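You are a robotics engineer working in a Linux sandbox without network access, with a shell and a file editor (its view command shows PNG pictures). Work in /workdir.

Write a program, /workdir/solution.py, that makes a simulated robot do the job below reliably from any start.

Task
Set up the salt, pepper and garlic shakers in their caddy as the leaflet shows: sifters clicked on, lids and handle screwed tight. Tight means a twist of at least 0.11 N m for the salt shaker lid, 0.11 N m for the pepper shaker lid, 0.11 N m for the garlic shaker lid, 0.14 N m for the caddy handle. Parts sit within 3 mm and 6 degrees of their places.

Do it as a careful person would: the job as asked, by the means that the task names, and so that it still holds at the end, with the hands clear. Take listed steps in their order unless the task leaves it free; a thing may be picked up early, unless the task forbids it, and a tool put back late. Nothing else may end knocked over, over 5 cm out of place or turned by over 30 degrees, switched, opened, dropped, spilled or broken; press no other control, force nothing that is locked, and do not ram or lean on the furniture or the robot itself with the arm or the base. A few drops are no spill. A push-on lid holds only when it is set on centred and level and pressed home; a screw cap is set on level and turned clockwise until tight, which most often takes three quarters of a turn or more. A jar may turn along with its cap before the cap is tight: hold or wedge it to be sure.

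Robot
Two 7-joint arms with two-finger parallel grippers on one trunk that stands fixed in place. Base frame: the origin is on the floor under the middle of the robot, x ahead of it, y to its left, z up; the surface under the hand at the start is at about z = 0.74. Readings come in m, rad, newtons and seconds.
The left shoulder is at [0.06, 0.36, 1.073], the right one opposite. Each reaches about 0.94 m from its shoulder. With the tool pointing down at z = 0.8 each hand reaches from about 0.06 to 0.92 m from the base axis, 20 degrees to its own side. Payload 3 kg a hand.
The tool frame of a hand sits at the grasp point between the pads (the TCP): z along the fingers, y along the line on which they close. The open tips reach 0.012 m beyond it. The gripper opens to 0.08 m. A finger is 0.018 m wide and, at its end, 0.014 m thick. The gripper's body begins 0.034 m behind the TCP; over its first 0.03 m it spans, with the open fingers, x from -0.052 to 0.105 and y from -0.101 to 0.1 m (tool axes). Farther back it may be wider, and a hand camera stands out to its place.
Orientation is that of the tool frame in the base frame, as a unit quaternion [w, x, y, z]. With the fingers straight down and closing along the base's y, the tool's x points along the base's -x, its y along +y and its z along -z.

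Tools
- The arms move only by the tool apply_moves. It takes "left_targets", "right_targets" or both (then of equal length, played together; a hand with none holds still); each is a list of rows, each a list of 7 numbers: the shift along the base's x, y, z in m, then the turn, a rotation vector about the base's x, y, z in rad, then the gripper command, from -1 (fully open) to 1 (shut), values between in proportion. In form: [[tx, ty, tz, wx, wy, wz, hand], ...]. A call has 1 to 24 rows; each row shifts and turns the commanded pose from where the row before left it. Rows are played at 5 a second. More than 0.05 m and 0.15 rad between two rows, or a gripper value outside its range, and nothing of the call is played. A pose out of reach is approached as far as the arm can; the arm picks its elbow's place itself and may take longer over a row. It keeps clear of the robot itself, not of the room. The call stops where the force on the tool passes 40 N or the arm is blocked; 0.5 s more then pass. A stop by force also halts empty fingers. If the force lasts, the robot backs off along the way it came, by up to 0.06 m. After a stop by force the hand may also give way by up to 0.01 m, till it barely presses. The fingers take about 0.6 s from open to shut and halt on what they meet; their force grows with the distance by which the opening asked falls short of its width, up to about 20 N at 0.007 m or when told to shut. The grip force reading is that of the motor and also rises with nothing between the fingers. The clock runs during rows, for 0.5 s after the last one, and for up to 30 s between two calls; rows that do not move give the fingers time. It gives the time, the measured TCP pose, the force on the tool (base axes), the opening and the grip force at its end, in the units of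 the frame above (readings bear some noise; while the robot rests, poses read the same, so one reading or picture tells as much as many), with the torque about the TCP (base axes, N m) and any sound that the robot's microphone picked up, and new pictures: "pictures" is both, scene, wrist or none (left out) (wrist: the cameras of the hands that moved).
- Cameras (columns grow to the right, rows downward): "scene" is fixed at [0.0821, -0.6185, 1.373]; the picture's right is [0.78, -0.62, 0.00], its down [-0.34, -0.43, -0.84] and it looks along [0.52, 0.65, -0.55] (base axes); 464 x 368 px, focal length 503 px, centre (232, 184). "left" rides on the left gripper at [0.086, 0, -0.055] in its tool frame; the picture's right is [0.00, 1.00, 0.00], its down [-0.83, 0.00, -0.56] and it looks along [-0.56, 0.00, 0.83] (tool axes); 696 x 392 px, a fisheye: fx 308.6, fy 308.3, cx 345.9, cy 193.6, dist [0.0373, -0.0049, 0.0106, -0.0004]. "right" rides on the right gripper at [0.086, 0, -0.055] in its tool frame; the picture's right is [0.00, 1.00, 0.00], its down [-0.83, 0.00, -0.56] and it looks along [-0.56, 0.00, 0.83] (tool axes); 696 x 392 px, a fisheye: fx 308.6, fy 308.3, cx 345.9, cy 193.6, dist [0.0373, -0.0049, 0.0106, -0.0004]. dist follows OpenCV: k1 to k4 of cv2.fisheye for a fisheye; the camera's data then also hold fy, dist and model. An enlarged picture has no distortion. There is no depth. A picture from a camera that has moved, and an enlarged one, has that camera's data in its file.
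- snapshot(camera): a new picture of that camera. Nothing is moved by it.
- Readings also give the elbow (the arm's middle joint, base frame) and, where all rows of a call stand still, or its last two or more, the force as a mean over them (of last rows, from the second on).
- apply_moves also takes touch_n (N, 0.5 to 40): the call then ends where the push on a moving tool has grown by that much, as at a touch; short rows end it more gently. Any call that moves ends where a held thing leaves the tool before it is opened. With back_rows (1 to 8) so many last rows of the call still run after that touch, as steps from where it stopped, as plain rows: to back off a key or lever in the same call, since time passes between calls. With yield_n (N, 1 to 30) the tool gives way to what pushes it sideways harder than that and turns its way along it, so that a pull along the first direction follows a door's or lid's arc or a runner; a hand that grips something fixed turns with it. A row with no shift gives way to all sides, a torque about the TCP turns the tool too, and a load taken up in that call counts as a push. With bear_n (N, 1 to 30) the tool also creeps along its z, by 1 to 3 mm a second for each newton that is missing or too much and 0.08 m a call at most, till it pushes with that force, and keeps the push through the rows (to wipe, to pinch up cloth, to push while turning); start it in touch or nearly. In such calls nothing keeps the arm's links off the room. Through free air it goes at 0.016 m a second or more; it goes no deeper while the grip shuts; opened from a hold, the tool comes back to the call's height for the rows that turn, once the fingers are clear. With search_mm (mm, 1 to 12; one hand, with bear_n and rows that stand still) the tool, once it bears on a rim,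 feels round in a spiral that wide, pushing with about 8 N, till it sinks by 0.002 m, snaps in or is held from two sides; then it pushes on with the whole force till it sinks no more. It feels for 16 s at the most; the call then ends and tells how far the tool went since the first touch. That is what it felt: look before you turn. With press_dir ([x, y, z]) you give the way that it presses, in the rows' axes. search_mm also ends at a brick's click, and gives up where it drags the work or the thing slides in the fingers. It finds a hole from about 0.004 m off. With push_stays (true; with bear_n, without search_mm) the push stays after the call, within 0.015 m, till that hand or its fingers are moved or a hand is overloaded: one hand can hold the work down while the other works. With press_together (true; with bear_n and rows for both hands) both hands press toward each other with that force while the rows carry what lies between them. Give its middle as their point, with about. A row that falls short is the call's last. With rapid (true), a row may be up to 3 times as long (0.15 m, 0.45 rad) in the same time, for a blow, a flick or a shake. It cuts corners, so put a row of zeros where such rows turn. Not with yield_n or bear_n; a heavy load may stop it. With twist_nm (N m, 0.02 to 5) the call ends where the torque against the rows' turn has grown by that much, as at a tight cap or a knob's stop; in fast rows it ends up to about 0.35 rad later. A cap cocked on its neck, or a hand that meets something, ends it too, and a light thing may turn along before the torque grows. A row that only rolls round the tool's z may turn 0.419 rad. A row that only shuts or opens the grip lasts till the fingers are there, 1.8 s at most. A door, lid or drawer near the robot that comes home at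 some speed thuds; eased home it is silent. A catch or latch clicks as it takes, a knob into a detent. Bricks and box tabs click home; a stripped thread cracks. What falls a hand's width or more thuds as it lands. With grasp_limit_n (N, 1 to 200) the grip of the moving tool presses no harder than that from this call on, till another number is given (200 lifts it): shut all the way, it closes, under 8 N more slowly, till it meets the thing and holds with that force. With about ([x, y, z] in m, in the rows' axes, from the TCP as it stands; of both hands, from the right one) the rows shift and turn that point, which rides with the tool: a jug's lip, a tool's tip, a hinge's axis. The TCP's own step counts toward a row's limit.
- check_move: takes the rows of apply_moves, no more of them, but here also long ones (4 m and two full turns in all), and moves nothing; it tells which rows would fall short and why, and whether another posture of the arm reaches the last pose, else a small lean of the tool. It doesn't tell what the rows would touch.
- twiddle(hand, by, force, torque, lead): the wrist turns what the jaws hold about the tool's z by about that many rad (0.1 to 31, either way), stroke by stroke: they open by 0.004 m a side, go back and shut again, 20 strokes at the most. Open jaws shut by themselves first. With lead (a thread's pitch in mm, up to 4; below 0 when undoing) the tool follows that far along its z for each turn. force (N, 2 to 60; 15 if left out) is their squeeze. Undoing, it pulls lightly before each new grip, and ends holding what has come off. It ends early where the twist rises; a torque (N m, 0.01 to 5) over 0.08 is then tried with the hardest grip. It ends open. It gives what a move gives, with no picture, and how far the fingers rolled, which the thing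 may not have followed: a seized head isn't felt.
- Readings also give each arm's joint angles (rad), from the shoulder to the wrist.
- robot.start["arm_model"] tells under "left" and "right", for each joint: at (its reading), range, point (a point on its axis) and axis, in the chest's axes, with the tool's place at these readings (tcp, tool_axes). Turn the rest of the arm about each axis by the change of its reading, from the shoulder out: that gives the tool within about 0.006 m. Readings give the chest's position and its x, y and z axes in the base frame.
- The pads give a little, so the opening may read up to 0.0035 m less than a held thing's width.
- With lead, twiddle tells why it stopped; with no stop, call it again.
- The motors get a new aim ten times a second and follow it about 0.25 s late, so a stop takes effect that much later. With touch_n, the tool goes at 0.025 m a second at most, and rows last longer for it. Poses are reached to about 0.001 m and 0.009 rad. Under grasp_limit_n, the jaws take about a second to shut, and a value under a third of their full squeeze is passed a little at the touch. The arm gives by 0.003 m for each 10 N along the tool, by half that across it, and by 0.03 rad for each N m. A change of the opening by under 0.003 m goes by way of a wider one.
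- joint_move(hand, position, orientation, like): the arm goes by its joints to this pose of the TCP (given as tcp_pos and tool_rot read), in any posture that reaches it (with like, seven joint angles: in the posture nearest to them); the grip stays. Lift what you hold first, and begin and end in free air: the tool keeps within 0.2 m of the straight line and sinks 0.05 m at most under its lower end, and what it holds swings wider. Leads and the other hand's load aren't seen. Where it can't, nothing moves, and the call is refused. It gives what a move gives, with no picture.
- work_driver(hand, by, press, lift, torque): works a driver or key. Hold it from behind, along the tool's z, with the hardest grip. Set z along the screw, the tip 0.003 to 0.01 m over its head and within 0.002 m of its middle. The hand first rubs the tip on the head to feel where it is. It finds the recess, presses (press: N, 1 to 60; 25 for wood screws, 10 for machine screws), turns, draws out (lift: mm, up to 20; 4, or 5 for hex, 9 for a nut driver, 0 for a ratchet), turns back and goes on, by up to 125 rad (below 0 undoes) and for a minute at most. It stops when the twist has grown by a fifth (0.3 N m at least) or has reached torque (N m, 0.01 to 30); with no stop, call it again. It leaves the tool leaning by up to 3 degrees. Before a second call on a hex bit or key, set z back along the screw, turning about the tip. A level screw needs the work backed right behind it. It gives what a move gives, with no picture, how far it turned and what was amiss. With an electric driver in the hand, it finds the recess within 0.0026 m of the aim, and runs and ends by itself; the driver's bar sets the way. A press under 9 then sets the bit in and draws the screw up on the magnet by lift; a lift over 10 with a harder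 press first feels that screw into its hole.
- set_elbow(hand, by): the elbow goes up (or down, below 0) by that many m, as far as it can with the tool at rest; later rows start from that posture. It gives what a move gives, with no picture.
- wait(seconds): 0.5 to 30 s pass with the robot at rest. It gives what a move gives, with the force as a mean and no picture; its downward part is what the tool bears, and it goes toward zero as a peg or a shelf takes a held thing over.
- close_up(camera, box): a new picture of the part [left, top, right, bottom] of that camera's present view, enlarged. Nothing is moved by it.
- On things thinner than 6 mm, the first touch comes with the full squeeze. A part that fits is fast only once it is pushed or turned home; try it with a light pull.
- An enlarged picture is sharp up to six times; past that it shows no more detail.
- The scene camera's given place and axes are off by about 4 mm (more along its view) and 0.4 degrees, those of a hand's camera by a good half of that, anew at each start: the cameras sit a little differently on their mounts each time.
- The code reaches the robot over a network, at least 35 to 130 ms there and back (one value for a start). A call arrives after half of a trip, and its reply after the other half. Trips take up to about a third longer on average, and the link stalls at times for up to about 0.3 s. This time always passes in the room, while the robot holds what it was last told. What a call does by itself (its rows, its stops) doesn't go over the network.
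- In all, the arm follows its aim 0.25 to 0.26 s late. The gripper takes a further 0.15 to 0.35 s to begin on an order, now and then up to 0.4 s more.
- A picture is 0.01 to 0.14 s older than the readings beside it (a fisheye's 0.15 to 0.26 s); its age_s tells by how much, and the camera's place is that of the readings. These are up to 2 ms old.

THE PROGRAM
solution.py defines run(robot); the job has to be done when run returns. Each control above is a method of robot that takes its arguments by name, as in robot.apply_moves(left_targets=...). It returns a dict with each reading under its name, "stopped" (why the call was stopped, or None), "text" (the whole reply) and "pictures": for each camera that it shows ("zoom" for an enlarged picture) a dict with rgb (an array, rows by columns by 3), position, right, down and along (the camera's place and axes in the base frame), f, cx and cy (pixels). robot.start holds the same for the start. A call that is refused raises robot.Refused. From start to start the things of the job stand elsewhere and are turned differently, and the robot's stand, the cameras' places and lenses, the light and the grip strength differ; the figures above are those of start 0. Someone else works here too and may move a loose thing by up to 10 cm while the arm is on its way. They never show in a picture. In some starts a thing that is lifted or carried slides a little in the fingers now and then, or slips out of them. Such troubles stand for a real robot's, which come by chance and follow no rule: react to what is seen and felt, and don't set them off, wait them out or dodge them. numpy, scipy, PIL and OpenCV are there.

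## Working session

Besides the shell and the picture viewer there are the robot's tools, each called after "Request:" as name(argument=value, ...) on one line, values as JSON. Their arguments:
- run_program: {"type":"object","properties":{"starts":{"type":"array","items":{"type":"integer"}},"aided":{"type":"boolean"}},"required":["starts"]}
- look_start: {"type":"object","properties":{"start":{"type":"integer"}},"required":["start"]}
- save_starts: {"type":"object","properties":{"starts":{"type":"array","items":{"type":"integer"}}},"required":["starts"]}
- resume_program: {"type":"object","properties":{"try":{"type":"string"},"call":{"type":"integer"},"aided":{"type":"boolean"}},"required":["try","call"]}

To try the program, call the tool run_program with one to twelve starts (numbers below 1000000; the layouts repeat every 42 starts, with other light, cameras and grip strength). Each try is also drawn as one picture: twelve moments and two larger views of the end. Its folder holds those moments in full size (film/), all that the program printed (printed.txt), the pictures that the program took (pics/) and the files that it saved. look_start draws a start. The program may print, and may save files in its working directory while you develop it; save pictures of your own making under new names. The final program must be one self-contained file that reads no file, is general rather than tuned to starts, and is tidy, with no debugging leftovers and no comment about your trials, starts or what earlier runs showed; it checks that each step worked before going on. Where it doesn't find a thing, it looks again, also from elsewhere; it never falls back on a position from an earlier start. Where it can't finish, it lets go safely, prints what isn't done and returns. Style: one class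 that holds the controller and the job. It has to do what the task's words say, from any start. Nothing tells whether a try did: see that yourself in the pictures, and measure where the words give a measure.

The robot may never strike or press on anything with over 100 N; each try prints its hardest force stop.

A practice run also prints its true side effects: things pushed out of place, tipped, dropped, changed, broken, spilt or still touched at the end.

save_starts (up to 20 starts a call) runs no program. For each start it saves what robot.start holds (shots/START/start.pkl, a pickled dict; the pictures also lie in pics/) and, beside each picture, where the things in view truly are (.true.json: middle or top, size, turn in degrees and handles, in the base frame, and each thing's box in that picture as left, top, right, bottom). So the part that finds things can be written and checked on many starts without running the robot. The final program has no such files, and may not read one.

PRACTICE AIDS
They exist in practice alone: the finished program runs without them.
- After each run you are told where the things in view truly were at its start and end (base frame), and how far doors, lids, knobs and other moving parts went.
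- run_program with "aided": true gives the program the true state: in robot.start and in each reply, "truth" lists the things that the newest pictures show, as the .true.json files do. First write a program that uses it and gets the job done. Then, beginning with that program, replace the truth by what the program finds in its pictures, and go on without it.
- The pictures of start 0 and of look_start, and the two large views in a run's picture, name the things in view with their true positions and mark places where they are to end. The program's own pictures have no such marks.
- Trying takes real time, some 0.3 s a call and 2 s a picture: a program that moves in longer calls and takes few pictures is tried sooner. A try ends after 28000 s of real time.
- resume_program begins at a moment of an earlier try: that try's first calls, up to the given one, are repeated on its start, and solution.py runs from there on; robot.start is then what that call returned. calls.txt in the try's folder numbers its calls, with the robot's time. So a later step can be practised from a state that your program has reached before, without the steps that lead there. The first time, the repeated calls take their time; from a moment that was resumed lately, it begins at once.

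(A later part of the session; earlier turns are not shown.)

```bash
cd /workdir && cat src/p3* src/p4*
```

```text
# ---------------------------------------------------------------- the table from above

CELL = 0.0025
CORNER = np.array([0.15, -0.7])
GRID = CORNER + CELL * np.stack(np.meshgrid(np.arange(400), np.arange(560), indexing='ij'), -1)


def cells(points):
    return np.clip(np.round((points[..., :2] - CORNER) / CELL).astype(int), 0, np.array(GRID.shape[:2]) - 1)


def from_above(views, images, z, stride=1):
    """Each view's image laid onto the plane at height z, and how far each cell of it can be trusted."""
    grid = GRID[::stride, ::stride]
    points = np.dstack([grid, np.full(grid.shape[:2], z)])
    layers, weights = [], []
    for view, image in zip(views, images):
        layers.append(sample(image, project(view, points)))
        weights.append(shows(view, points) * unit(view.eye - points)[..., 2] ** 3)
    return np.array(layers), np.array(weights, 'f4')


def blend(layers, weights):
    return (layers * weights).sum(0) / (weights.sum(0) + 0.02)


def along_lines(image, lines, angle, cell=CELL):
    """For each cell, the image's mean over line segments (mm) turned by angle and moved there."""
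    points = np.vstack([np.linspace(a, b, int(np.linalg.norm(np.subtract(a, b))) + 1) for a, b in lines])
    steps = np.round(points @ turn(UP * angle)[:2, :2].T * MM / cell).astype(int)
    half = np.abs(steps).max(0)
    kernel = np.zeros(2 * half + 1, 'f4')
    np.add.at(kernel, tuple((steps + half).T), 1 / len(steps))
    return cv2.filter2D(image.astype('f4'), -1, kernel, borderType=cv2.BORDER_CONSTANT)


def strongest(scores, angles, level=TABLE):
    """The best of a stack of score maps, one for each angle, and the pose that it stands for."""
    k, i, j = np.unravel_index(np.argmax(scores), np.shape(scores))
    return scores[k][i, j], frame(turn(UP * angles[k]), [*GRID[i, j], level])


def find_leaflet(views):
    """The leaflet's blocks, from the line on which its white sheet meets the table and from its sides."""
    white = []
    for view in views:
        a, b, light = chroma(view.rgb)
        white.append(((np.hypot(a, b) < 0.15) & (light > np.median(light) - 0.5)).astype('f4'))
    paper = blend(*from_above(views, white, TABLE))
    angles = np.radians(np.arange(-30, 31, 1.5))
    sheet = [((x, -205), (x, 205)) for x in (4, 10)]
    around = [((x, -205), (x, 205)) for x in (-4, -10)] + [((4, y), (12, y)) for y in range(-260, 261) if abs(y) > 230]
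    score, pose = strongest([along_lines(paper, sheet, a) - along_lines(paper, around, a) for a in angles], angles)
    if score < 0.3:
        return []
    face = place(pose, np.array([[(z / 2, y, z) for y in range(-280, 281)] for z in range(10, 120, 5)]) * MM)
    across = blend(np.array([sample(image, project(view, face)) for view, image in zip(views, white)]),
                   np.array([shows(view, face) for view in views])).mean(0)
    margins = np.r_[[-1] * 10, [1] * 10, [0] * 401, [1] * 10, [-1] * 10]
    pose = moved(pose, pose[:3, 1] * (np.correlate(across, margins).argmax() - 60) * MM)
    wedge = [(x, y, z) for x, z in ((-2, 0), (133, 266), (200, 266), (200, 0)) for y in (-211, 211)]
    return [place(pose, np.array(wedge) * MM)]


def find_boards(views):
    """The blocks of the two boards and of the rails at their far ends."""
    layers, weights = from_above(views, [chroma(view.rgb)[2] for view in views], TABLE + BOARD)
    slopes = np.array([np.gradient(layer) for layer in layers])
    angles = np.radians(np.arange(-24, 25, 1.5))
    sharp = []
    for angle in angles:
        turned_slopes = np.einsum('ab,vahw->bvhw', turn(UP * angle)[:2, :2].astype('f4'), slopes)
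        ridge = np.abs(turned_slopes) - np.abs(turned_slopes[::-1])
        sharp.append([blend(np.clip(part / 0.05, 0, 1), weights) for part in ridge])
    slabs, rails, free = [], [], 1
    for half in (100, 65):
        scores = [free * (along_lines(across, [((x, -half), (x, half)) for x in (-135, 135)], angle) * half
                          + along_lines(along, [((-135, y), (135, y)) for y in (-half, half)], angle) * 135)
                  for angle, (across, along) in zip(angles, sharp)]
        score, pose = strongest(scores, angles)
        if score > 0.3 * (135 + half):
            slabs.append(place(pose, box((-135, 135), (-half, half), (0, 9))))
            rails.append(place(pose, box((122, 136), (-half, half), (0, 39))))
            if half == 100:
                rails.append(place(pose, drum(4, 0, 19) + [0.075, -0.072, 0]))
            free = np.linalg.norm(GRID - pose[:2, 3], axis=2) > 0.2
    return slabs, rails


def cloth_heights(views):
    """How high the towel and the shirt may reach over each cell, carved from their silhouettes."""
    masks = []
    for view in views:
        a, b, _ = chroma(view.rgb)
        cloth = ((a < -0.15) & (np.abs(b) < 0.16)) | ((a > 0.31) & (b < -0.42))
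        cloth = cv2.morphologyEx(cv2.medianBlur(cloth.astype('u1'), 3), cv2.MORPH_CLOSE, np.ones((7, 7)))
        masks.append(cloth.astype('f4'))
    heights, solid = 0, True
    for z in np.arange(0.005, 0.11, 0.01):
        solid = solid & (blend(*from_above(views, masks, TABLE + z, 2)) > (0.5 if z < 0.01 else 0.8))
        if z < 0.01:
            _, labels, stats, _ = cv2.connectedComponentsWithStats(solid.astype('u1'))
            solid &= stats[labels, cv2.CC_STAT_AREA] * (2 * CELL) ** 2 > 0.002
        heights = heights + 0.01 * solid
    return TABLE + np.kron(heights, np.ones((2, 2)))


# ---------------------------------------------------------------- finding parts

def patches(view, colour):
    """The middles and the long axes' ends of the patches of a colour, in pixels."""
    mask = (tints(view.rgb)[..., colour] > 0.3) & view.mask
    contours, _ = cv2.findContours(mask.astype('u1'), cv2.RETR_EXTERNAL, cv2.CHAIN_APPROX_NONE)
    return [cv2.convexHull(contour)[:, 0].astype(float) for contour in contours if cv2.contourArea(contour) > 20]


def footprint(view, hull, z):
    """The middle, long direction, length and width of a patch that lies at height z."""
    centre, size, degrees = cv2.minAreaRect((on_level(view, hull, z)[:, :2] / MM).astype('f4'))
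    angle = np.radians(degrees + 90 * (size[1] > size[0]))
    return np.array([*centre, z / MM]) * MM, angle, max(size) * MM, min(size) * MM


def through(pose, point, target):
    """The pose, shifted so that its own point comes to lie at target."""
    return moved(pose, target - place(pose, point))


def colour_seeds(view, kind, colour):
    """Rough poses of a part, one or more for each patch of its colour."""
    seeds = []
    if kind == 'caddy':
        for spice in SPICES:
            tag = np.array([POCKET[spice][0] / MM, *np.add(TAG.low, TAG.high) / 2]) * MM
            for hull in patches(view, COLOUR[spice]):
                centre, angle, length, _ = footprint(view, hull, TABLE + tag[2])
                if 0.045 < length < 0.08:
                    seeds += [through(frame(turn(UP * (angle + flip))), tag, centre) for flip in (0, np.pi)]
        return seeds
    for hull in patches(view, colour):
        if kind == 'jar':
            band = np.array([0, -LABEL.plane, (LABEL.band + LABEL.top) / 2]) * MM
            for pitch in np.radians([0, -22, 18, -90]):
                lying = resting(kind, frame(turn([pitch, 0, 0])), TABLE + 0.003)
                centre, angle, length, width = footprint(view, hull, place(lying, band)[2])
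                for flip in (0, np.pi):
                    pose = through(frame(turn(UP * (angle + flip))) @ lying, band, centre)
                    if 0.022 < length < 0.06 and width < 0.03 and local(pose, view.eye)[1] < -0.03:
                        seeds.append(pose)
        else:
            centre, _, length, width = footprint(view, hull, TABLE + 0.004 + HEIGHT[kind] * 0.6)
            if 0.025 < length < 0.085 and width > 0.014:
                seeds.append(through(np.eye(4), UP * HEIGHT[kind] * 0.6, centre))
    return seeds


def handle_colours(view):
    """How much each pixel looks like the handle's dark wood beside the table's, and like its ferrule."""
    a, b, light = chroma(view.rgb)
    size = 2 * int(view.focal[0] / 10) + 1
    around = cv2.medianBlur(np.clip(light * 45, 0, 255).astype('u1'), size) / 45
    warm = np.interp(a, [0.08, 0.16, 0.6, 0.7], [0, 1, 1, 0]) * np.interp(-b, [0, 0.1], [0, 1])
    brown = warm * np.clip((around - light) / 0.6 + (a + b + 0.06) / 0.25, 0, 1)
    brass = np.interp(-b, [0.42, 0.65], [0, 1]) * np.interp(a, [0, 0.1, 0.3, 0.4], [0, 1, 1, 0])
    return brown.astype('f4'), brass.astype('f4')


def peaks(scores, count):
    """The layer and the place of each of the highest peaks in a stack of coarse maps."""
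    for _ in range(count):
        k, i, j = np.unravel_index(scores.argmax(), scores.shape)
        if scores[k, i, j] > 0.03:
            yield k, np.array([*GRID[2 * i, 2 * j], TABLE + 0.002])
        scores[:, max(i - 5, 0):i + 6, max(j - 5, 0):j + 6] = 0


def handle_seeds(views, vacant):
    """Rough poses of the handle, from brown columns, brown bars and brass spots where the table is vacant."""
    brown, brass = zip(*map(handle_colours, views))
    free = vacant(np.insert(GRID[::2, ::2], 2, TABLE + 0.012, axis=2))

    def ridges(images, z):
        level = blend(*from_above(views, images, TABLE + z, 2))
        return free * (cv2.blur(level, (3, 3)) - cv2.blur(level, (11, 11)))

    def lying(angle, height, spot):
        return through(frame(turn(UP * angle) @ turn([0, np.pi / 2, 0])), UP * height, spot + UP * 0.013)

    levels = [ridges(brown, z) for z in np.arange(0.018, 0.12, 0.02)]
    angles = np.arange(12) * np.pi / 12
    bars = np.array([along_lines(levels[0], [((-50, 0), (50, 0))], angle, 2 * CELL) for angle in angles])
    seeds = [frame(position=spot) for _, spot in peaks(np.mean(levels, 0)[None], 6)]
    for k, spot in peaks(bars, 3):
        seeds += [lying(angles[k] + flip, height, spot) for flip in (0, np.pi) for height in (0.048, 0.06, 0.072)]
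    for _, spot in peaks(ridges(brass, 0.016)[None], 2):
        seeds += [frame(position=spot), *(lying(2 * angle, 0.009, spot) for angle in angles)]
    return seeds


def upside_down(kind, pose):
    """The pose turned over, so that the part's outline stays much as it was."""
    pivot = (LABEL.band + LABEL.top) / 2 * MM if kind == 'jar' else HEIGHT[kind] / 2
    return turned(pose, pose[:3, 0] * np.pi, place(pose, UP * pivot))


def greyness(views, pose):
    """The share of a jar's faces, below their coloured bands, that shows as paper or salt or pepper."""
    face = box(np.linspace(-16, 16, 7), [-LABEL.plane], np.linspace(10, 52, 12))
    grey = [0]
    for view in views:
        for quarter in facing_quarters(local(pose, view.eye), 0.4):
            points = place(pose, face @ quarter.T)
            a, b, _ = chroma(sample(view.rgb, project(view, points)[None])[0])
            grey += list(np.hypot(a, b)[shows(view, points)] < 0.13)
    return np.mean(grey)


def plausible(kind, pose):
    """1 if a part could rest like this on the table or on a board, and down to 0.6 if it could not."""
    lowest = TABLE + pose[2, 3] - resting(kind, pose)[2, 3]
    hover = max(TABLE - lowest, lowest - TABLE - BOARD)
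    slant = abs(wrap(4 * tilt(pose))) / 4 * (kind in ('jar', 'handle'))
    return min(np.interp(hover, [0.004, 0.015], [1, 0.6]), np.interp(slant, [0.42, 0.52], [1, 0.6]))


def alike(kind, a, b):
    axis = 0 if kind == 'caddy' else 2
    return np.linalg.norm(middle(kind, a) - middle(kind, b)) < 0.004 and a[:3, axis] @ b[:3, axis] > 0.99


def best_fit(views, part, seeds, reaches, others):
    """The fits of a part from each of the seeds, as pairs of a score and a pose, the best first."""
    found, tried = [], []
    spread = LEVEL if part.kind == 'caddy' else LOOSE
    for seed in seeds:
        if any(alike(part.kind, seed, pose) for pose in tried):
            continue
        pose, support = fit(views, part.kind, part.colour, seed, reaches, others, spread)
        if part.kind == 'jar' and abs(pose[2, 2]) < 0.6 and support > 0.2:
            pose = max(pose, upside_down('jar', pose), key=lambda option: greyness(views, option))
        tried += [seed, pose]
        found.append((support * plausible(part.kind, pose), pose))
    return sorted(found, key=lambda entry: -entry[0])


def variants(kind, pose):
    """The pose and those that an outline may be mistaken for."""
    if kind not in ('sifter', 'lid'):
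        return [pose]
    level = through(np.eye(4), UP * HEIGHT[kind] / 2, middle(kind, pose))
    return [pose, level] + [turned(level, 0.45 * axis, middle(kind, pose)) for axis in ring(5)]


def search(views, parts, known, others):
    """Finds parts in wide views, away from the known blocks. Returns triples of score, part and pose."""
    def vacant(points):
        on_table = (np.abs(points[..., :2] - [0.65, 0]) < [0.4, 0.66]).all(-1)
        return on_table & (gaps(taken, points).min(-1) > 0.002)

    taken, options, found = solids(known), [], []
    for part in parts:
        if part.kind == 'handle':
            seeds = handle_seeds(views, vacant)
        else:
            seeds = [seed for view in views for seed in colour_seeds(view, part.kind, part.colour)]
        reaches = (8, 6, 4, 3, 2, 1.5)
        fits = best_fit(views, part, [seed for seed in seeds if vacant(middle(part.kind, seed))], reaches, others)
        again = [option for _, pose in fits[:6] for option in variants(part.kind, pose)]
        fits += best_fit(views, part, again, reaches[2:], others)
        options += [(score, part, pose) for score, pose in fits if score > 0.25]
    for score, part, pose in sorted(options, key=lambda option: -option[0] - (option[1].kind == 'caddy')):
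        if all(part is not other for _, other, _ in found) and vacant(middle(part.kind, pose)):
            found.append((score, part, pose))
            known = known + [place(pose, block) for block in blocks(part.kind)]
            taken = solids(known)
    return found


# ---------------------------------------------------------------- the arms

DOWN = np.diag([-1.0, 1.0, -1.0])
REACH = 0.717
TWIST = 2.72


def tool(position, yaw=0.0, lean=0.0):
    """A tool pose. At yaw 0 the camera is on the robot's side; a positive lean lifts it."""
    return frame(turn(UP * yaw) @ DOWN @ turn([0, lean, 0]), position)


def leaning(pose):
    return np.pi - tilt(pose)


def backed(pose, distance):
    return moved(pose, -distance * pose[:3, 2])


def raised(pose, z):
    return moved(pose, UP * max(z - pose[2, 3], 0))


def shoulder(hand):
    return np.array([0.06, 0.36 * SIDE[hand], 1.073])


def wrist(hand, pose):
    """The wrist's centre, which sits off the tool's axis on the side of the shoulder."""
    on_axis = place(pose, -0.207 * UP)
    toward = shoulder(hand) - on_axis
    return on_axis + 0.088 * unit(toward - pose[:3, 2] * (toward @ pose[:3, 2]))


def stretch(hand, pose):
    return np.linalg.norm(wrist(hand, pose) - shoulder(hand))


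def twist(hand, pose):
    """About how far the last joint is turned from the middle of its range."""
    x, y, _ = local(pose, shoulder(hand))
    return wrap(np.arctan2(y, x) + SIDE[hand] * np.pi / 4)


def posture(hand, pose):
    """A tool pose as its position, its lean, and its yaw as the last joint's range allows it."""
    lean = swing(-UP, pose[:3, 2])
    upright = turn(-lean) @ pose[:3, :3] @ DOWN
    x, y, _ = pose[:3, 3] - shoulder(hand)
    expected = np.arctan2(y, x) - SIDE[hand] * np.pi / 4 + twist(hand, pose)
    return np.r_[pose[:3, 3], lean, expected + wrap(np.arctan2(upright[1, 0], upright[0, 0]) - expected)]


def path(hand, start, goal, step):
    """Poses a row apart, from start to goal, that stay within the arm's reach and twist."""
    a, b = posture(hand, start), posture(hand, goal)
    count = int(np.ceil(max(np.linalg.norm((b - a)[:3]) / step, np.linalg.norm((b - a)[3:]) / 0.13, 1e-6)))
    poses = []
    for p in np.linspace(a, b, count + 1)[1:]:
        pose = frame(turn(p[3:6]) @ turn(UP * p[6]) @ DOWN, p[:3])
        excess = max(stretch(hand, pose) - REACH - 0.001, 0)
        poses.append(moved(pose, excess * unit((shoulder(hand) - p[:3]) * [1, 1, 0])))
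    return poses


def skin(block, spacing):
    """Points on the faces of a block with eight corners."""
    corners = block.reshape(2, 2, 2, 3)
    sizes = [np.linalg.norm(block[k] - block[0]) for k in (4, 2, 1)]
    steps = np.array(list(product(*(np.linspace(0, 1, int(size / spacing) + 2) for size in sizes))))
    steps = steps[(steps % 1 == 0).any(1)]
    return np.einsum('na,nb,nc,abcd->nd', *np.stack([1 - steps.T, steps.T], -1), corners)


@cache
def hand_points(opening):
    """Points on the hand, those on the pads first."""
    spacings = (8, 8, 12, 12, 17, 15, 15, 20, 40)
    return np.vstack([skin(block, spacing * MM) for block, spacing in zip(gripper_blocks(opening), spacings)])


PAD_POINTS = 2 * len(skin(gripper_blocks(0)[0], 8 * MM))
FOREARM = MM * np.vstack([ring(12)[:7, [0, 2, 1]] * [60, 0, -60] + [x, y, 0]
                          for x, y in [*product([0], range(-55, 126, 36)), (50, 110), (100, 100)]])


def forearm_points(hand, pose):
    """Points under the wrist and the forearm, which bulges toward the other arm."""
    centre = wrist(hand, pose)
    back = unit(shoulder(hand) - centre)
    left = unit(np.cross(pose[:3, 2], back))
    return centre + FOREARM @ [back, -SIDE[hand] * left, np.cross(left, back)]


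def grasps(kind, lean):
    """The tool's poses in a part's frame for a grasp at this lean to the part's axis, each with a cost."""
    at = lambda height, back=0: backed(tool(UP * height * MM, 0, lean), back * MM)
    along = np.cos(lean)
    if kind == 'jar':
        return [(at(65), 0), (at(73), 3)] if along > 0.8 else [(at(65), 0), (at(46), 0), (at(28), 0.3)]
    if kind == 'handle':
        return [(at(108.5), 0)] if along > 0.85 else [(at(107, 4), 0.5 * (along < 0.5)), (at(62, 2), 6 * (along > 0.5))]
    if abs(along) < 0.4:
        return [(at(HEIGHT[kind] / MM / 2), 0)]
    tips = 12.5 * abs(along) + 9 * abs(np.sin(lean))
    clearances = {'sifter': [(2, 0), (4, 2.5)], 'lid': [(5, 0), (14, 1.5), (17.5, 4)]}[kind]
    centred = [(at(tips + clear if along > 0 else HEIGHT[kind] / MM - tips - clear), cost) for clear, cost in clearances]
    short = [(moved(pose, [np.sign(lean) * 5 * MM, 0, 0]), cost + 2) for pose, cost in centred if along < 0.96]
    return centred + short
```

```bash
cd /workdir && sed -n 1,420p src/p5*
```

```text
# ---------------------------------------------------------------- the job

OPEN, SHUT = 0.08, 0.0
CRUISE = TABLE + 0.155      # the hand and its load cross the table above this height
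WIDTH = {'jar': 0.046, 'sifter': 0.035, 'lid': 0.043, 'handle': 0.030}
OVERLAP = {'jar': 0.0285, 'sifter': 0.0085, 'lid': 0.018, 'handle': 0.010}   # of a part with its seat
THREAD = {'lid': SimpleNamespace(lead=3.0, travel=0.0044, torque=0.2, squeeze=17),
          'handle': SimpleNamespace(lead=1.25, travel=0.0035, torque=0.24, squeeze=27)}
STROKE = 1.0                # how far a leaning hand turns a thread with one grip
# Where the left hand looks over the table from, as x, y, z, yaw and lean; the right hand mirrors it.
LOOKOUTS = [[(0.42, 0.32, 1.05, 0, 0.2), (0.62, 0.35, 1.04, -1.1, 0.15), (0.62, 0.19, 1.03, 0.5, 0.3)],
            [(0.70, 0.22, 1.0, 0, -0.1), (0.45, 0.19, 1.0, 1.2, 0.1), (0.32, 0.19, 1.05, -0.5, -0.2)]]
PARKED = (0.36, 0.42, 1.05, 0, 0)
READY = (0.6, 0.22, 1.05, 0, 0)
WALLS = [box((0, 2000), (590 * side, 2000 * side), (0, 2000)) for side in SIDE.values()]
CLOSE_REACHES = (4, 3, 2, 1.2, 0.8, 0.5, 0.4)
first = itemgetter(0)


def own_side(hand, x, y, z, yaw, lean):
    return tool((x, y * SIDE[hand], z), yaw * SIDE[hand], lean)


def differ(a, b):
    """The distance and the angle between two poses."""
    return np.linalg.norm(a[:3, 3] - b[:3, 3]), np.linalg.norm(turn_vector(a[:3, :3].T @ b[:3, :3]))


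def within(a, b, distance, angle):
    return np.less(differ(a, b), (distance, angle)).all()


def spins(kind, pose):
    """The poses that look the same as this one."""
    count = 4 if kind == 'jar' else 36
    return [pose @ frame(turn(UP * k * 2 * np.pi / count)) for k in range(count)]


def spun_like(kind, pose, other):
    """Of the poses that look the same as this one, the nearest to another."""
    if kind in PROFILE:
        return frame(turn(swing(other[:3, 2], pose[:3, 2])) @ other[:3, :3], pose[:3, 3])
    return min(spins(kind, pose), key=lambda option: differ(option, other)[1])


def squared(kind, pose):
    """The pose of a round part, spun until its y is level."""
    if kind not in PROFILE or abs(pose[2, 2]) > 0.9999:
        return pose
    return pose @ frame(turn(UP * np.arctan2(pose[2, 1], pose[2, 0])))


def levelled(pose, about):
    return turned(pose, swing(pose[:3, 2], UP), about)


def flattened(kind, pose):
    """The nearest pose in which a part stands on an end or lies on a side."""
    pose = squared(kind, pose)
    axis = pose[:3, np.argmax(np.abs(pose[2, :3]))]
    return turned(pose, swing(axis, UP * np.sign(axis[2])), middle(kind, pose))


class Job:
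    """The controller and the job. A step that goes wrong raises RuntimeError and is tried anew."""

    def __init__(self, robot):
        self.robot = robot
        self.start = self.readings = robot.start
        self.grip = dict.fromkeys(SIDE, OPEN)
        self.cameras = {}
        self.slabs, self.rails, self.leaflet, self.cloth = [], [], [], None
        self.held = self.active = None
        self.snapped = False
        self.shunned = []
        self.caddy = self.part('caddy', 'caddy')
        jars = [self.part(f'{spice} shaker', 'jar', COLOUR[spice], self.caddy, POCKET[spice]) for spice in SPICES]
        sifters = [self.part(f'{spice} sifter', 'sifter', jar.colour, jar, UP * 0.0835)
                   for spice, jar in zip(SPICES, jars)]
        lids = [self.part(f'{spice} shaker lid', 'lid', jar.colour, jar, UP * 0.0762)
                for spice, jar in zip(SPICES, jars)]
        handle = self.part('caddy handle', 'handle', DARK, self.caddy, STUD + UP * THREAD['handle'].travel)
        self.stages = [jars, sifters, lids, [handle]]
        self.parts = [self.caddy, *jars, *sifters, *lids, handle]

    @staticmethod
    def part(name, kind, colour=DARK, base=None, seat=None):
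        return SimpleNamespace(name=name, kind=kind, colour=colour, base=base, seat=seat,
                               pose=None, lost=True, mounted=False, fast=False, tries=0, searches=0)

    # ------------------------------------------------------------ moving

    def tcp(self, hand):
        w, *xyz = self.readings[f'{hand}_tool_rot']
        return frame(Rotation.from_quat([*xyz, w]).as_matrix(), self.readings[f'{hand}_tcp_pos'])

    def opening(self, hand):
        return self.readings[f'{hand}_opening']

    def note(self, reply):
        """Takes in a reply's readings and follows what is held."""
        self.readings = reply
        self.snapped |= 'snap' in str(reply.get('heard'))
        if self.held:
            hand, part = self.held.hand, self.held.part
            self.update(part, self.tcp(hand) @ self.held.pose)
            if self.opening(hand) < 0.5 * self.held.width:
                self.held, part.lost = None, True
                raise RuntimeError(f'the {part.name} slipped out of the fingers')
        return reply

    def move(self, ways, step=0.04, rest=0, **options):
        """Takes each hand through its list of poses. Returns why the move stopped early, or None."""
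        rows = {}
        for hand, way in ways.items():
            poses = [self.tcp(hand)]
            for goal in way:
                poses += path(hand, poses[-1], goal, step)
            rows[hand] = [[*(b[:3, 3] - a[:3, 3]), *turn_vector(b[:3, :3] @ a[:3, :3].T)]
                          for a, b in zip(poses, poses[1:])]
        count = max(map(len, rows.values())) + rest
        targets = {f'{hand}_targets': [[*map(float, row), 1 - 2 * self.grip[hand] / OPEN]
                                       for row in own + [[0] * 6] * (count - len(own))]
                   for hand, own in rows.items()}
        for first in range(0, count, 24):
            batch = {name: own[first:first + 24] for name, own in targets.items()}
            stopped = self.note(self.robot.apply_moves(**batch, **options))['stopped']
            if stopped:
                return stopped
        return None

    def go(self, hand, *way, **options):
        """A move that has to arrive."""
        stopped = self.move({hand: way}, **options)
        if stopped or not within(self.tcp(hand), way[-1], 0.02, 0.06):
            self.shunned.append((hand, way[-1]))
            raise RuntimeError(f'the {hand} hand did not arrive: {stopped}')

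    def set_grip(self, hand, opening, limit=200):
        self.grip[hand] = opening
        self.move({hand: []}, rest=1, grasp_limit_n=limit)

    def cruising(self, hand, *poses):
        """The height of the TCP at which the hand and its load, turned as in any of poses, clear everything."""
        points = np.vstack(gripper_blocks(OPEN))
        if self.held and self.held.hand == hand:
            points = np.vstack([points, place(self.held.pose, np.vstack(blocks(self.held.part.kind)))])
        return CRUISE - min((points @ pose[2, :3]).min() for pose in poses)

    def way_to(self, hand, goal):
        """Poses that lead up and across to the goal, raised to the cruising height."""
        start = self.tcp(hand)
        z = self.cruising(hand, start, *path(hand, start, goal, 1))
        return [raised(start, z), raised(goal, z), raised(goal, self.cruising(hand, goal))]

    def parked(self, hand):
        return within(self.tcp(hand), own_side(hand, *PARKED), 0.03, 0.3)

    def crooked(self, hand):
        """Whether the upper arm has rolled away from its usual posture, so that the elbow may swing out."""
        return bool(abs(self.readings[f'{hand}_joint angles'][2]) > 0.8)

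    def lift_elbow(self, hand):
        if abs(self.readings[f'{hand}_elbow'][1]) > 0.43:
            with suppress(self.robot.Refused):
                self.note(self.robot.set_elbow(hand=hand, by=0.2))

    def take_up(self, hand, *stations):
        """Takes an empty hand to each of stations, with the arm in its usual posture."""
        if not self.parked(hand):
            self.move({hand: self.way_to(hand, own_side(hand, *READY))})
            self.lift_elbow(hand)
        for station in stations:
            pose = own_side(hand, *station)
            try:
                self.note(self.robot.joint_move(hand=hand, position=pose[:3, 3].tolist(), orientation=[0, 0, 1, 0],
                                                like=self.start[f'{hand}_joint angles']))
            except self.robot.Refused:
                self.move({hand: [pose]})

    def park(self, hand):
        if not self.parked(hand):
            self.take_up(hand, *[READY] * self.crooked(hand), PARKED)

    def come_out(self, hand):
        if self.parked(hand) or self.crooked(hand):
            self.take_up(hand, READY)

    def come_over(self, hand, goal):
        """Brings a hand to rest above a pose, with the other one out of its way."""
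        self.park(next(name for name in SIDE if name != hand))
        if not self.held:
            self.come_out(hand)
        self.active = hand
        self.go(hand, *self.way_to(hand, goal), rest=2)
        self.lift_elbow(hand)

    # ------------------------------------------------------------ looking

    def view(self, hand, picture):
        tcp, camera = self.tcp(hand), self.cameras[hand]
        fingers = [place(tcp, block) for block in gripper_blocks(self.opening(hand))[:5]]
        return make_view(picture, camera.gains, tcp @ camera.mount, fingers)

    def wide_view(self, hand):
        return self.view(hand, self.robot.snapshot(camera=hand)['pictures'][hand])

    def close_view(self, hand, *parts):
        lens = self.cameras[hand].lens
        lens.pose = self.tcp(hand) @ self.cameras[hand].mount
        pixels = project(lens, np.vstack([block for part in parts for block in self.blocks_of(part)]))
        size = np.array(lens.mask.shape[::-1])
        half = int(np.clip(np.ptp(pixels, axis=0).max() / 2 + 30, 55, size[1] / 2 - 1))
        centre = np.clip((pixels.min(0) + pixels.max(0)) / 2, half, size - half).astype(int)
        reply = self.robot.close_up(camera=hand, box=[*map(int, centre - half), *map(int, centre + half)])
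        return self.view(hand, reply['pictures']['zoom'])

    def calibrate(self, hand, pictures):
        """Finds a camera's colour cast from the wood, and its mount from the open fingers' pads."""
        gains = white_balance(pictures)
        views = [make_view(picture, gains, MOUNT) for picture in pictures]
        seeds = [frame(position=MOUNT[:3, :3] @ shift) for shift in box((-4, 0, 4), (-4, 0, 4), (-6, 0, 6))]
        fits = [fit(views, 'pads', DARK, seed, CLOSE_REACHES, spread=[0.003] * 3 + [0.002] * 3) for seed in seeds]
        pads = max(fits, key=itemgetter(1))[0]
        self.cameras[hand] = SimpleNamespace(gains=gains, mount=np.linalg.inv(pads) @ MOUNT, lens=views[0])

    def survey(self, lookouts):
        """Looks over the table with both hands and finds all loose things."""
        self.grip = dict.fromkeys(SIDE, OPEN)
        for hand in sorted(SIDE, key=self.parked):
            self.come_out(hand)
        shots = []
        for lookout in lookouts:
            self.move({hand: self.way_to(hand, own_side(hand, *lookout)) for hand in SIDE}, rest=3)
            shots += [(hand, self.readings, self.robot.snapshot(camera=hand)['pictures'][hand]) for hand in SIDE]
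        for hand in SIDE.keys() - self.cameras.keys():
            self.calibrate(hand, [picture for name, _, picture in shots if name == hand])
        views = []
        for hand, self.readings, picture in shots:
            views.append(self.view(hand, picture))
        if self.cloth is None:
            self.leaflet = find_leaflet(views)
            self.slabs, self.rails = find_boards(views)
            self.cloth = cloth_heights(views)
        self.find(views, [part for part in self.parts if not part.mounted], 0.3)

    def find(self, views, parts, least):
        """Seeks parts in wide views, and takes what is found with more than the least support."""
        placed = [part for part in self.parts if not part.lost and not any(self.rests_on(part, p) for p in parts)]
        known = [block for part in placed for block in self.blocks_of(part)]
        others = solids(self.leaflet + self.rails + known)
        for support, part, pose in search(views, parts, known + self.leaflet, others):
            if support > least:
                self.update(part, self.settled(part, views, pose, (4, 3, 2, 1.5), others))

    def glance(self, hand):
        """Checks the loose things in a hand's wide view, and follows those that have moved."""
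        view = self.wide_view(hand)
        loose = [part for part in self.parts if not part.mounted and not (self.held and self.held.part is part)]
        for part in loose:
            if not part.lost:
                others = self.hiding(part)
                points = place(part.pose, outline(part.kind, part.colour, view, part.pose)[:, :3])
                if (shows(view, points) & ~hidden(others, view.eye, points)).sum() > 0.7 * len(points):
                    part.lost = fit([view], part.kind, part.colour, part.pose, (4, 3, 2, 1.5), others)[1] < 0.28
        if any(part.lost for part in loose):
            self.find([view], [part for part in loose if part.lost], 0.5)

    def inspect(self, hand, part, views):
        """Measures a loose part in close views. The last one, from where the hand is, has to show it there."""
        others, reaches = self.hiding(part), (8, 6, *CLOSE_REACHES)
        pose = best_fit(views, part, variants(part.kind, part.pose), reaches, others)[0][1]
        pose = self.settled(part, views, pose, CLOSE_REACHES, others)
        if fit(views[-1:], part.kind, part.colour, pose, (0.8, 0.5, 0.4), others)[1] < 0.42:
            part.lost = True
            self.shunned.append((hand, backed(self.tcp(hand), -0.07)))
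            raise RuntimeError(f'the {part.name} is not where it was')
        self.update(part, spun_like(part.kind, pose, part.pose))

    def refit(self, part, view):
        """Measures an upright part that should be about where it is believed to be. Tells whether it is."""
        lean = 0.004 if part.kind == 'jar' else 0.05
        spread = LEVEL if part is self.caddy else (0.004, 0.004, 0.003, lean, lean, 0.1)
        start = levelled(part.pose, middle(part.kind, part.pose))
        pose, support = fit([view], part.kind, part.colour, start, CLOSE_REACHES, self.hiding(part), spread)
        if support > 0.38:
            self.update(part, pose)
        return support > 0.38

    def measure(self, hand, *parts):
        """Measures the caddy or parts in it, from where the hand is or else from a step aside."""
        tcp = self.tcp(hand)
        aside = moved(tcp, np.copysign(0.08, -tcp[0, 1]) * tcp[:3, 1])
        for way in ([], [raised(aside, self.cruising(hand, tcp))]):
            if way:
                self.move({hand: way}, rest=2)
            view = self.close_view(hand, *parts)
            missing = [part for part in parts if not self.refit(part, view)]
            if not missing:
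                return
        for part in (self.caddy, *missing):
            part.lost, part.mounted, part.fast = True, False, False
        raise RuntimeError(f'the {missing[0].name} is not where it was')

    def measure_held(self):
        """Measures how the held part sits in the fingers. Tells whether it could be made out."""
        hand, part = self.held.hand, self.held.part
        view, tcp = self.close_view(hand, part), self.tcp(hand)
        taken = tcp @ self.held.taken
        spread = (0.005, 0.002, 0.005, 0.05, 0.2, 0.05)
        seeds = [moved(turned(taken, tcp[:3, 1] * angle, tcp[:3, 3]), -UP * sag)
                 for sag in (0, 0.007, 0.014, 0.021) for angle in (0, -0.25, 0.25, -0.55, 0.55)]
        fits = [fit([view], part.kind, part.colour, seed, (6, *CLOSE_REACHES), spread=spread, axes=tcp[:3, :3])
                for seed in seeds]
        pose, support = max(fits, key=lambda result: result[1] - min(differ(result[0], taken)[1] / 3, 0.07))
        if support > 0.42:
            self.held.pose = np.linalg.inv(tcp) @ pose
            self.update(part, pose)
        return support > 0.42

    # ------------------------------------------------------------ what is where

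    def rests_on(self, part, base):
        return part is base or (part.mounted and self.rests_on(part.base, base))

    def level_under(self, part, point):
        """The height of the table, a board or the caddy's pockets under a point."""
        spot = np.array([*point[:2], TABLE + 0.001])
        if part is not self.caddy and gaps(solids(self.blocks_of(self.caddy)), spot).min() < 0:
            return TABLE + POCKET['salt'][2]
        return TABLE + BOARD * (gaps(solids(self.slabs), spot).min() < 0.002)

    def settled(self, part, views, pose, reaches, others):
        """The pose, or one near it that fits about as well and in which the part rests flat."""
        flat = resting(part.kind, flattened(part.kind, pose), self.level_under(part, middle(part.kind, pose)))
        flat, support = fit(views, part.kind, part.colour, flat, reaches, others, FLAT)
        free = fit(views, part.kind, part.colour, pose, reaches[-1:], others)[1]
        return flat if support > free - 0.04 else pose

    def update(self, base, pose):
        """Gives a part a new pose; what is mounted on it goes along."""
        for part in self.parts:
            if part is not base and self.rests_on(part, base):
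                part.pose = pose @ np.linalg.inv(base.pose) @ part.pose
        base.pose, base.lost = pose, False

    @staticmethod
    def blocks_of(part):
        return [] if part.pose is None else [place(part.pose, block) for block in blocks(part.kind)]

    def around(self, part):
        """The blocks of everything but this part, the boards and the table."""
        return self.leaflet + self.rails + [block for other in self.parts if other is not part
                                            for block in self.blocks_of(other)]

    def hiding(self, part):
        return solids(self.around(part))

    def seat(self, part):
        """The pose of a part that has been set on its base, but not yet screwed."""
        position = place(part.base.pose, part.seat)
        return frame(levelled(part.base.pose, position)[:3, :3], position)

    def misfit(self, part):
        """How far a part is beside its seat, how far above it, and how much it leans."""
        offset = middle(part.kind, part.pose) - middle(part.kind, self.seat(part))
        return np.hypot(*offset[:2]), offset[2], tilt(part.pose)

    def note_seated(self, part):
        """Notes whether a part, as last seen, sits on its base."""
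        beside, above, lean = self.misfit(part)
        part.mounted = beside < 0.004 and -0.007 < above < 0.003 and lean < 0.1
        part.fast = part.mounted and (part.kind == 'jar' or part.kind == 'sifter' and self.snapped)

    # ------------------------------------------------------------ planning

    def room(self, part, near):
        """The solids near a point. Those that the fingers have to come close to count for less."""
        floor = [box((0, 2000), (-1000, 1000), (0, TABLE / MM))] + self.slabs
        if not self.held and np.linalg.norm(near - middle(part.kind, part.pose)) < 0.001:
            floor += self.blocks_of(part)
        things = WALLS + self.leaflet + [block for block in self.around(part)
                                         if np.linalg.norm(block.mean(0)[:2] - near[:2]) < 0.4]
        room = solids(floor + things)
        room.margins = np.array([0.0015] * len(floor) + [0.005] * len(things))
        return room

    def crowding(self, hand, poses, opening, room):
        """How near a hand's poses bring it to things, and how deep into cloth."""
        points = np.array([np.vstack([place(pose, hand_points(opening)), forearm_points(hand, pose)])
                           for pose in poses])
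        gap = gaps(room, points).min((0, 1))
        rows, columns = np.moveaxis(cells(points), -1, 0)
        sunk = np.where(self.cloth[rows, columns] > TABLE, self.cloth[rows, columns] - points[..., 2], 0).clip(0)
        return (4 * np.exp(-gap.clip(0) / room.margins).sum() + 4000 * (-gap).clip(0).sum()
                + 200 * sunk[:, :PAD_POINTS].max() + 150 * sunk.max())

    def cost(self, hand, poses, opening, room):
        """How bad a hand's poses are: near the arm's limits, crowded, tried in vain, or a long way round."""
        lean, wound = leaning(poses[0]), abs(twist(hand, poses[0]))
        spans = [stretch(hand, pose) for pose in poses]
        if lean > 0.95 or wound > TWIST or max(spans) > REACH or min(spans) < 0.27:
            return np.inf
        vain = sum(name == hand and within(raised(pose, 2), raised(poses[0], 2), 0.06, 0.4)
                   for name, pose in self.shunned)
        effort = 0.5 * min(differ(self.tcp(hand), poses[0])[1], 0.6) + 0.5 * (hand != self.active)
        apart = np.hypot(*(place(poses[0], [0 * UP, -0.2 * UP])[:, :2] * [1, -SIDE[hand]] - PARKED[:2]).T).min()
        return (self.crowding(hand, poses, opening, room) + 3 * vain ** 2 + effort + 0.02 * wound ** 4 + lean ** 2
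                + np.interp(apart, [0.2, 0.3], [20, 0])
                + np.interp(max(spans), [0.27, 0.4, 0.6, 0.69, REACH - 0.004, REACH], [2, 0, 0, 0.4, 1.3, 4]))

    def grasp_cost(self, hand, part, pose, grasp, room):
        """The cost of a grasp (the tool's pose in the part's frame), with that of a blocked view."""
        tcp = pose @ grasp
        cost = self.cost(hand, [backed(tcp, d) for d in (0, 0.025, 0.07)], self.jaws(part), room)
        if np.isfinite(cost):
            eye = place(backed(tcp, 0.07), MOUNT[:3, 3])
            cost += 4 * hidden(room.hiding, eye, place(pose, np.vstack(blocks(part.kind)))).mean()
```

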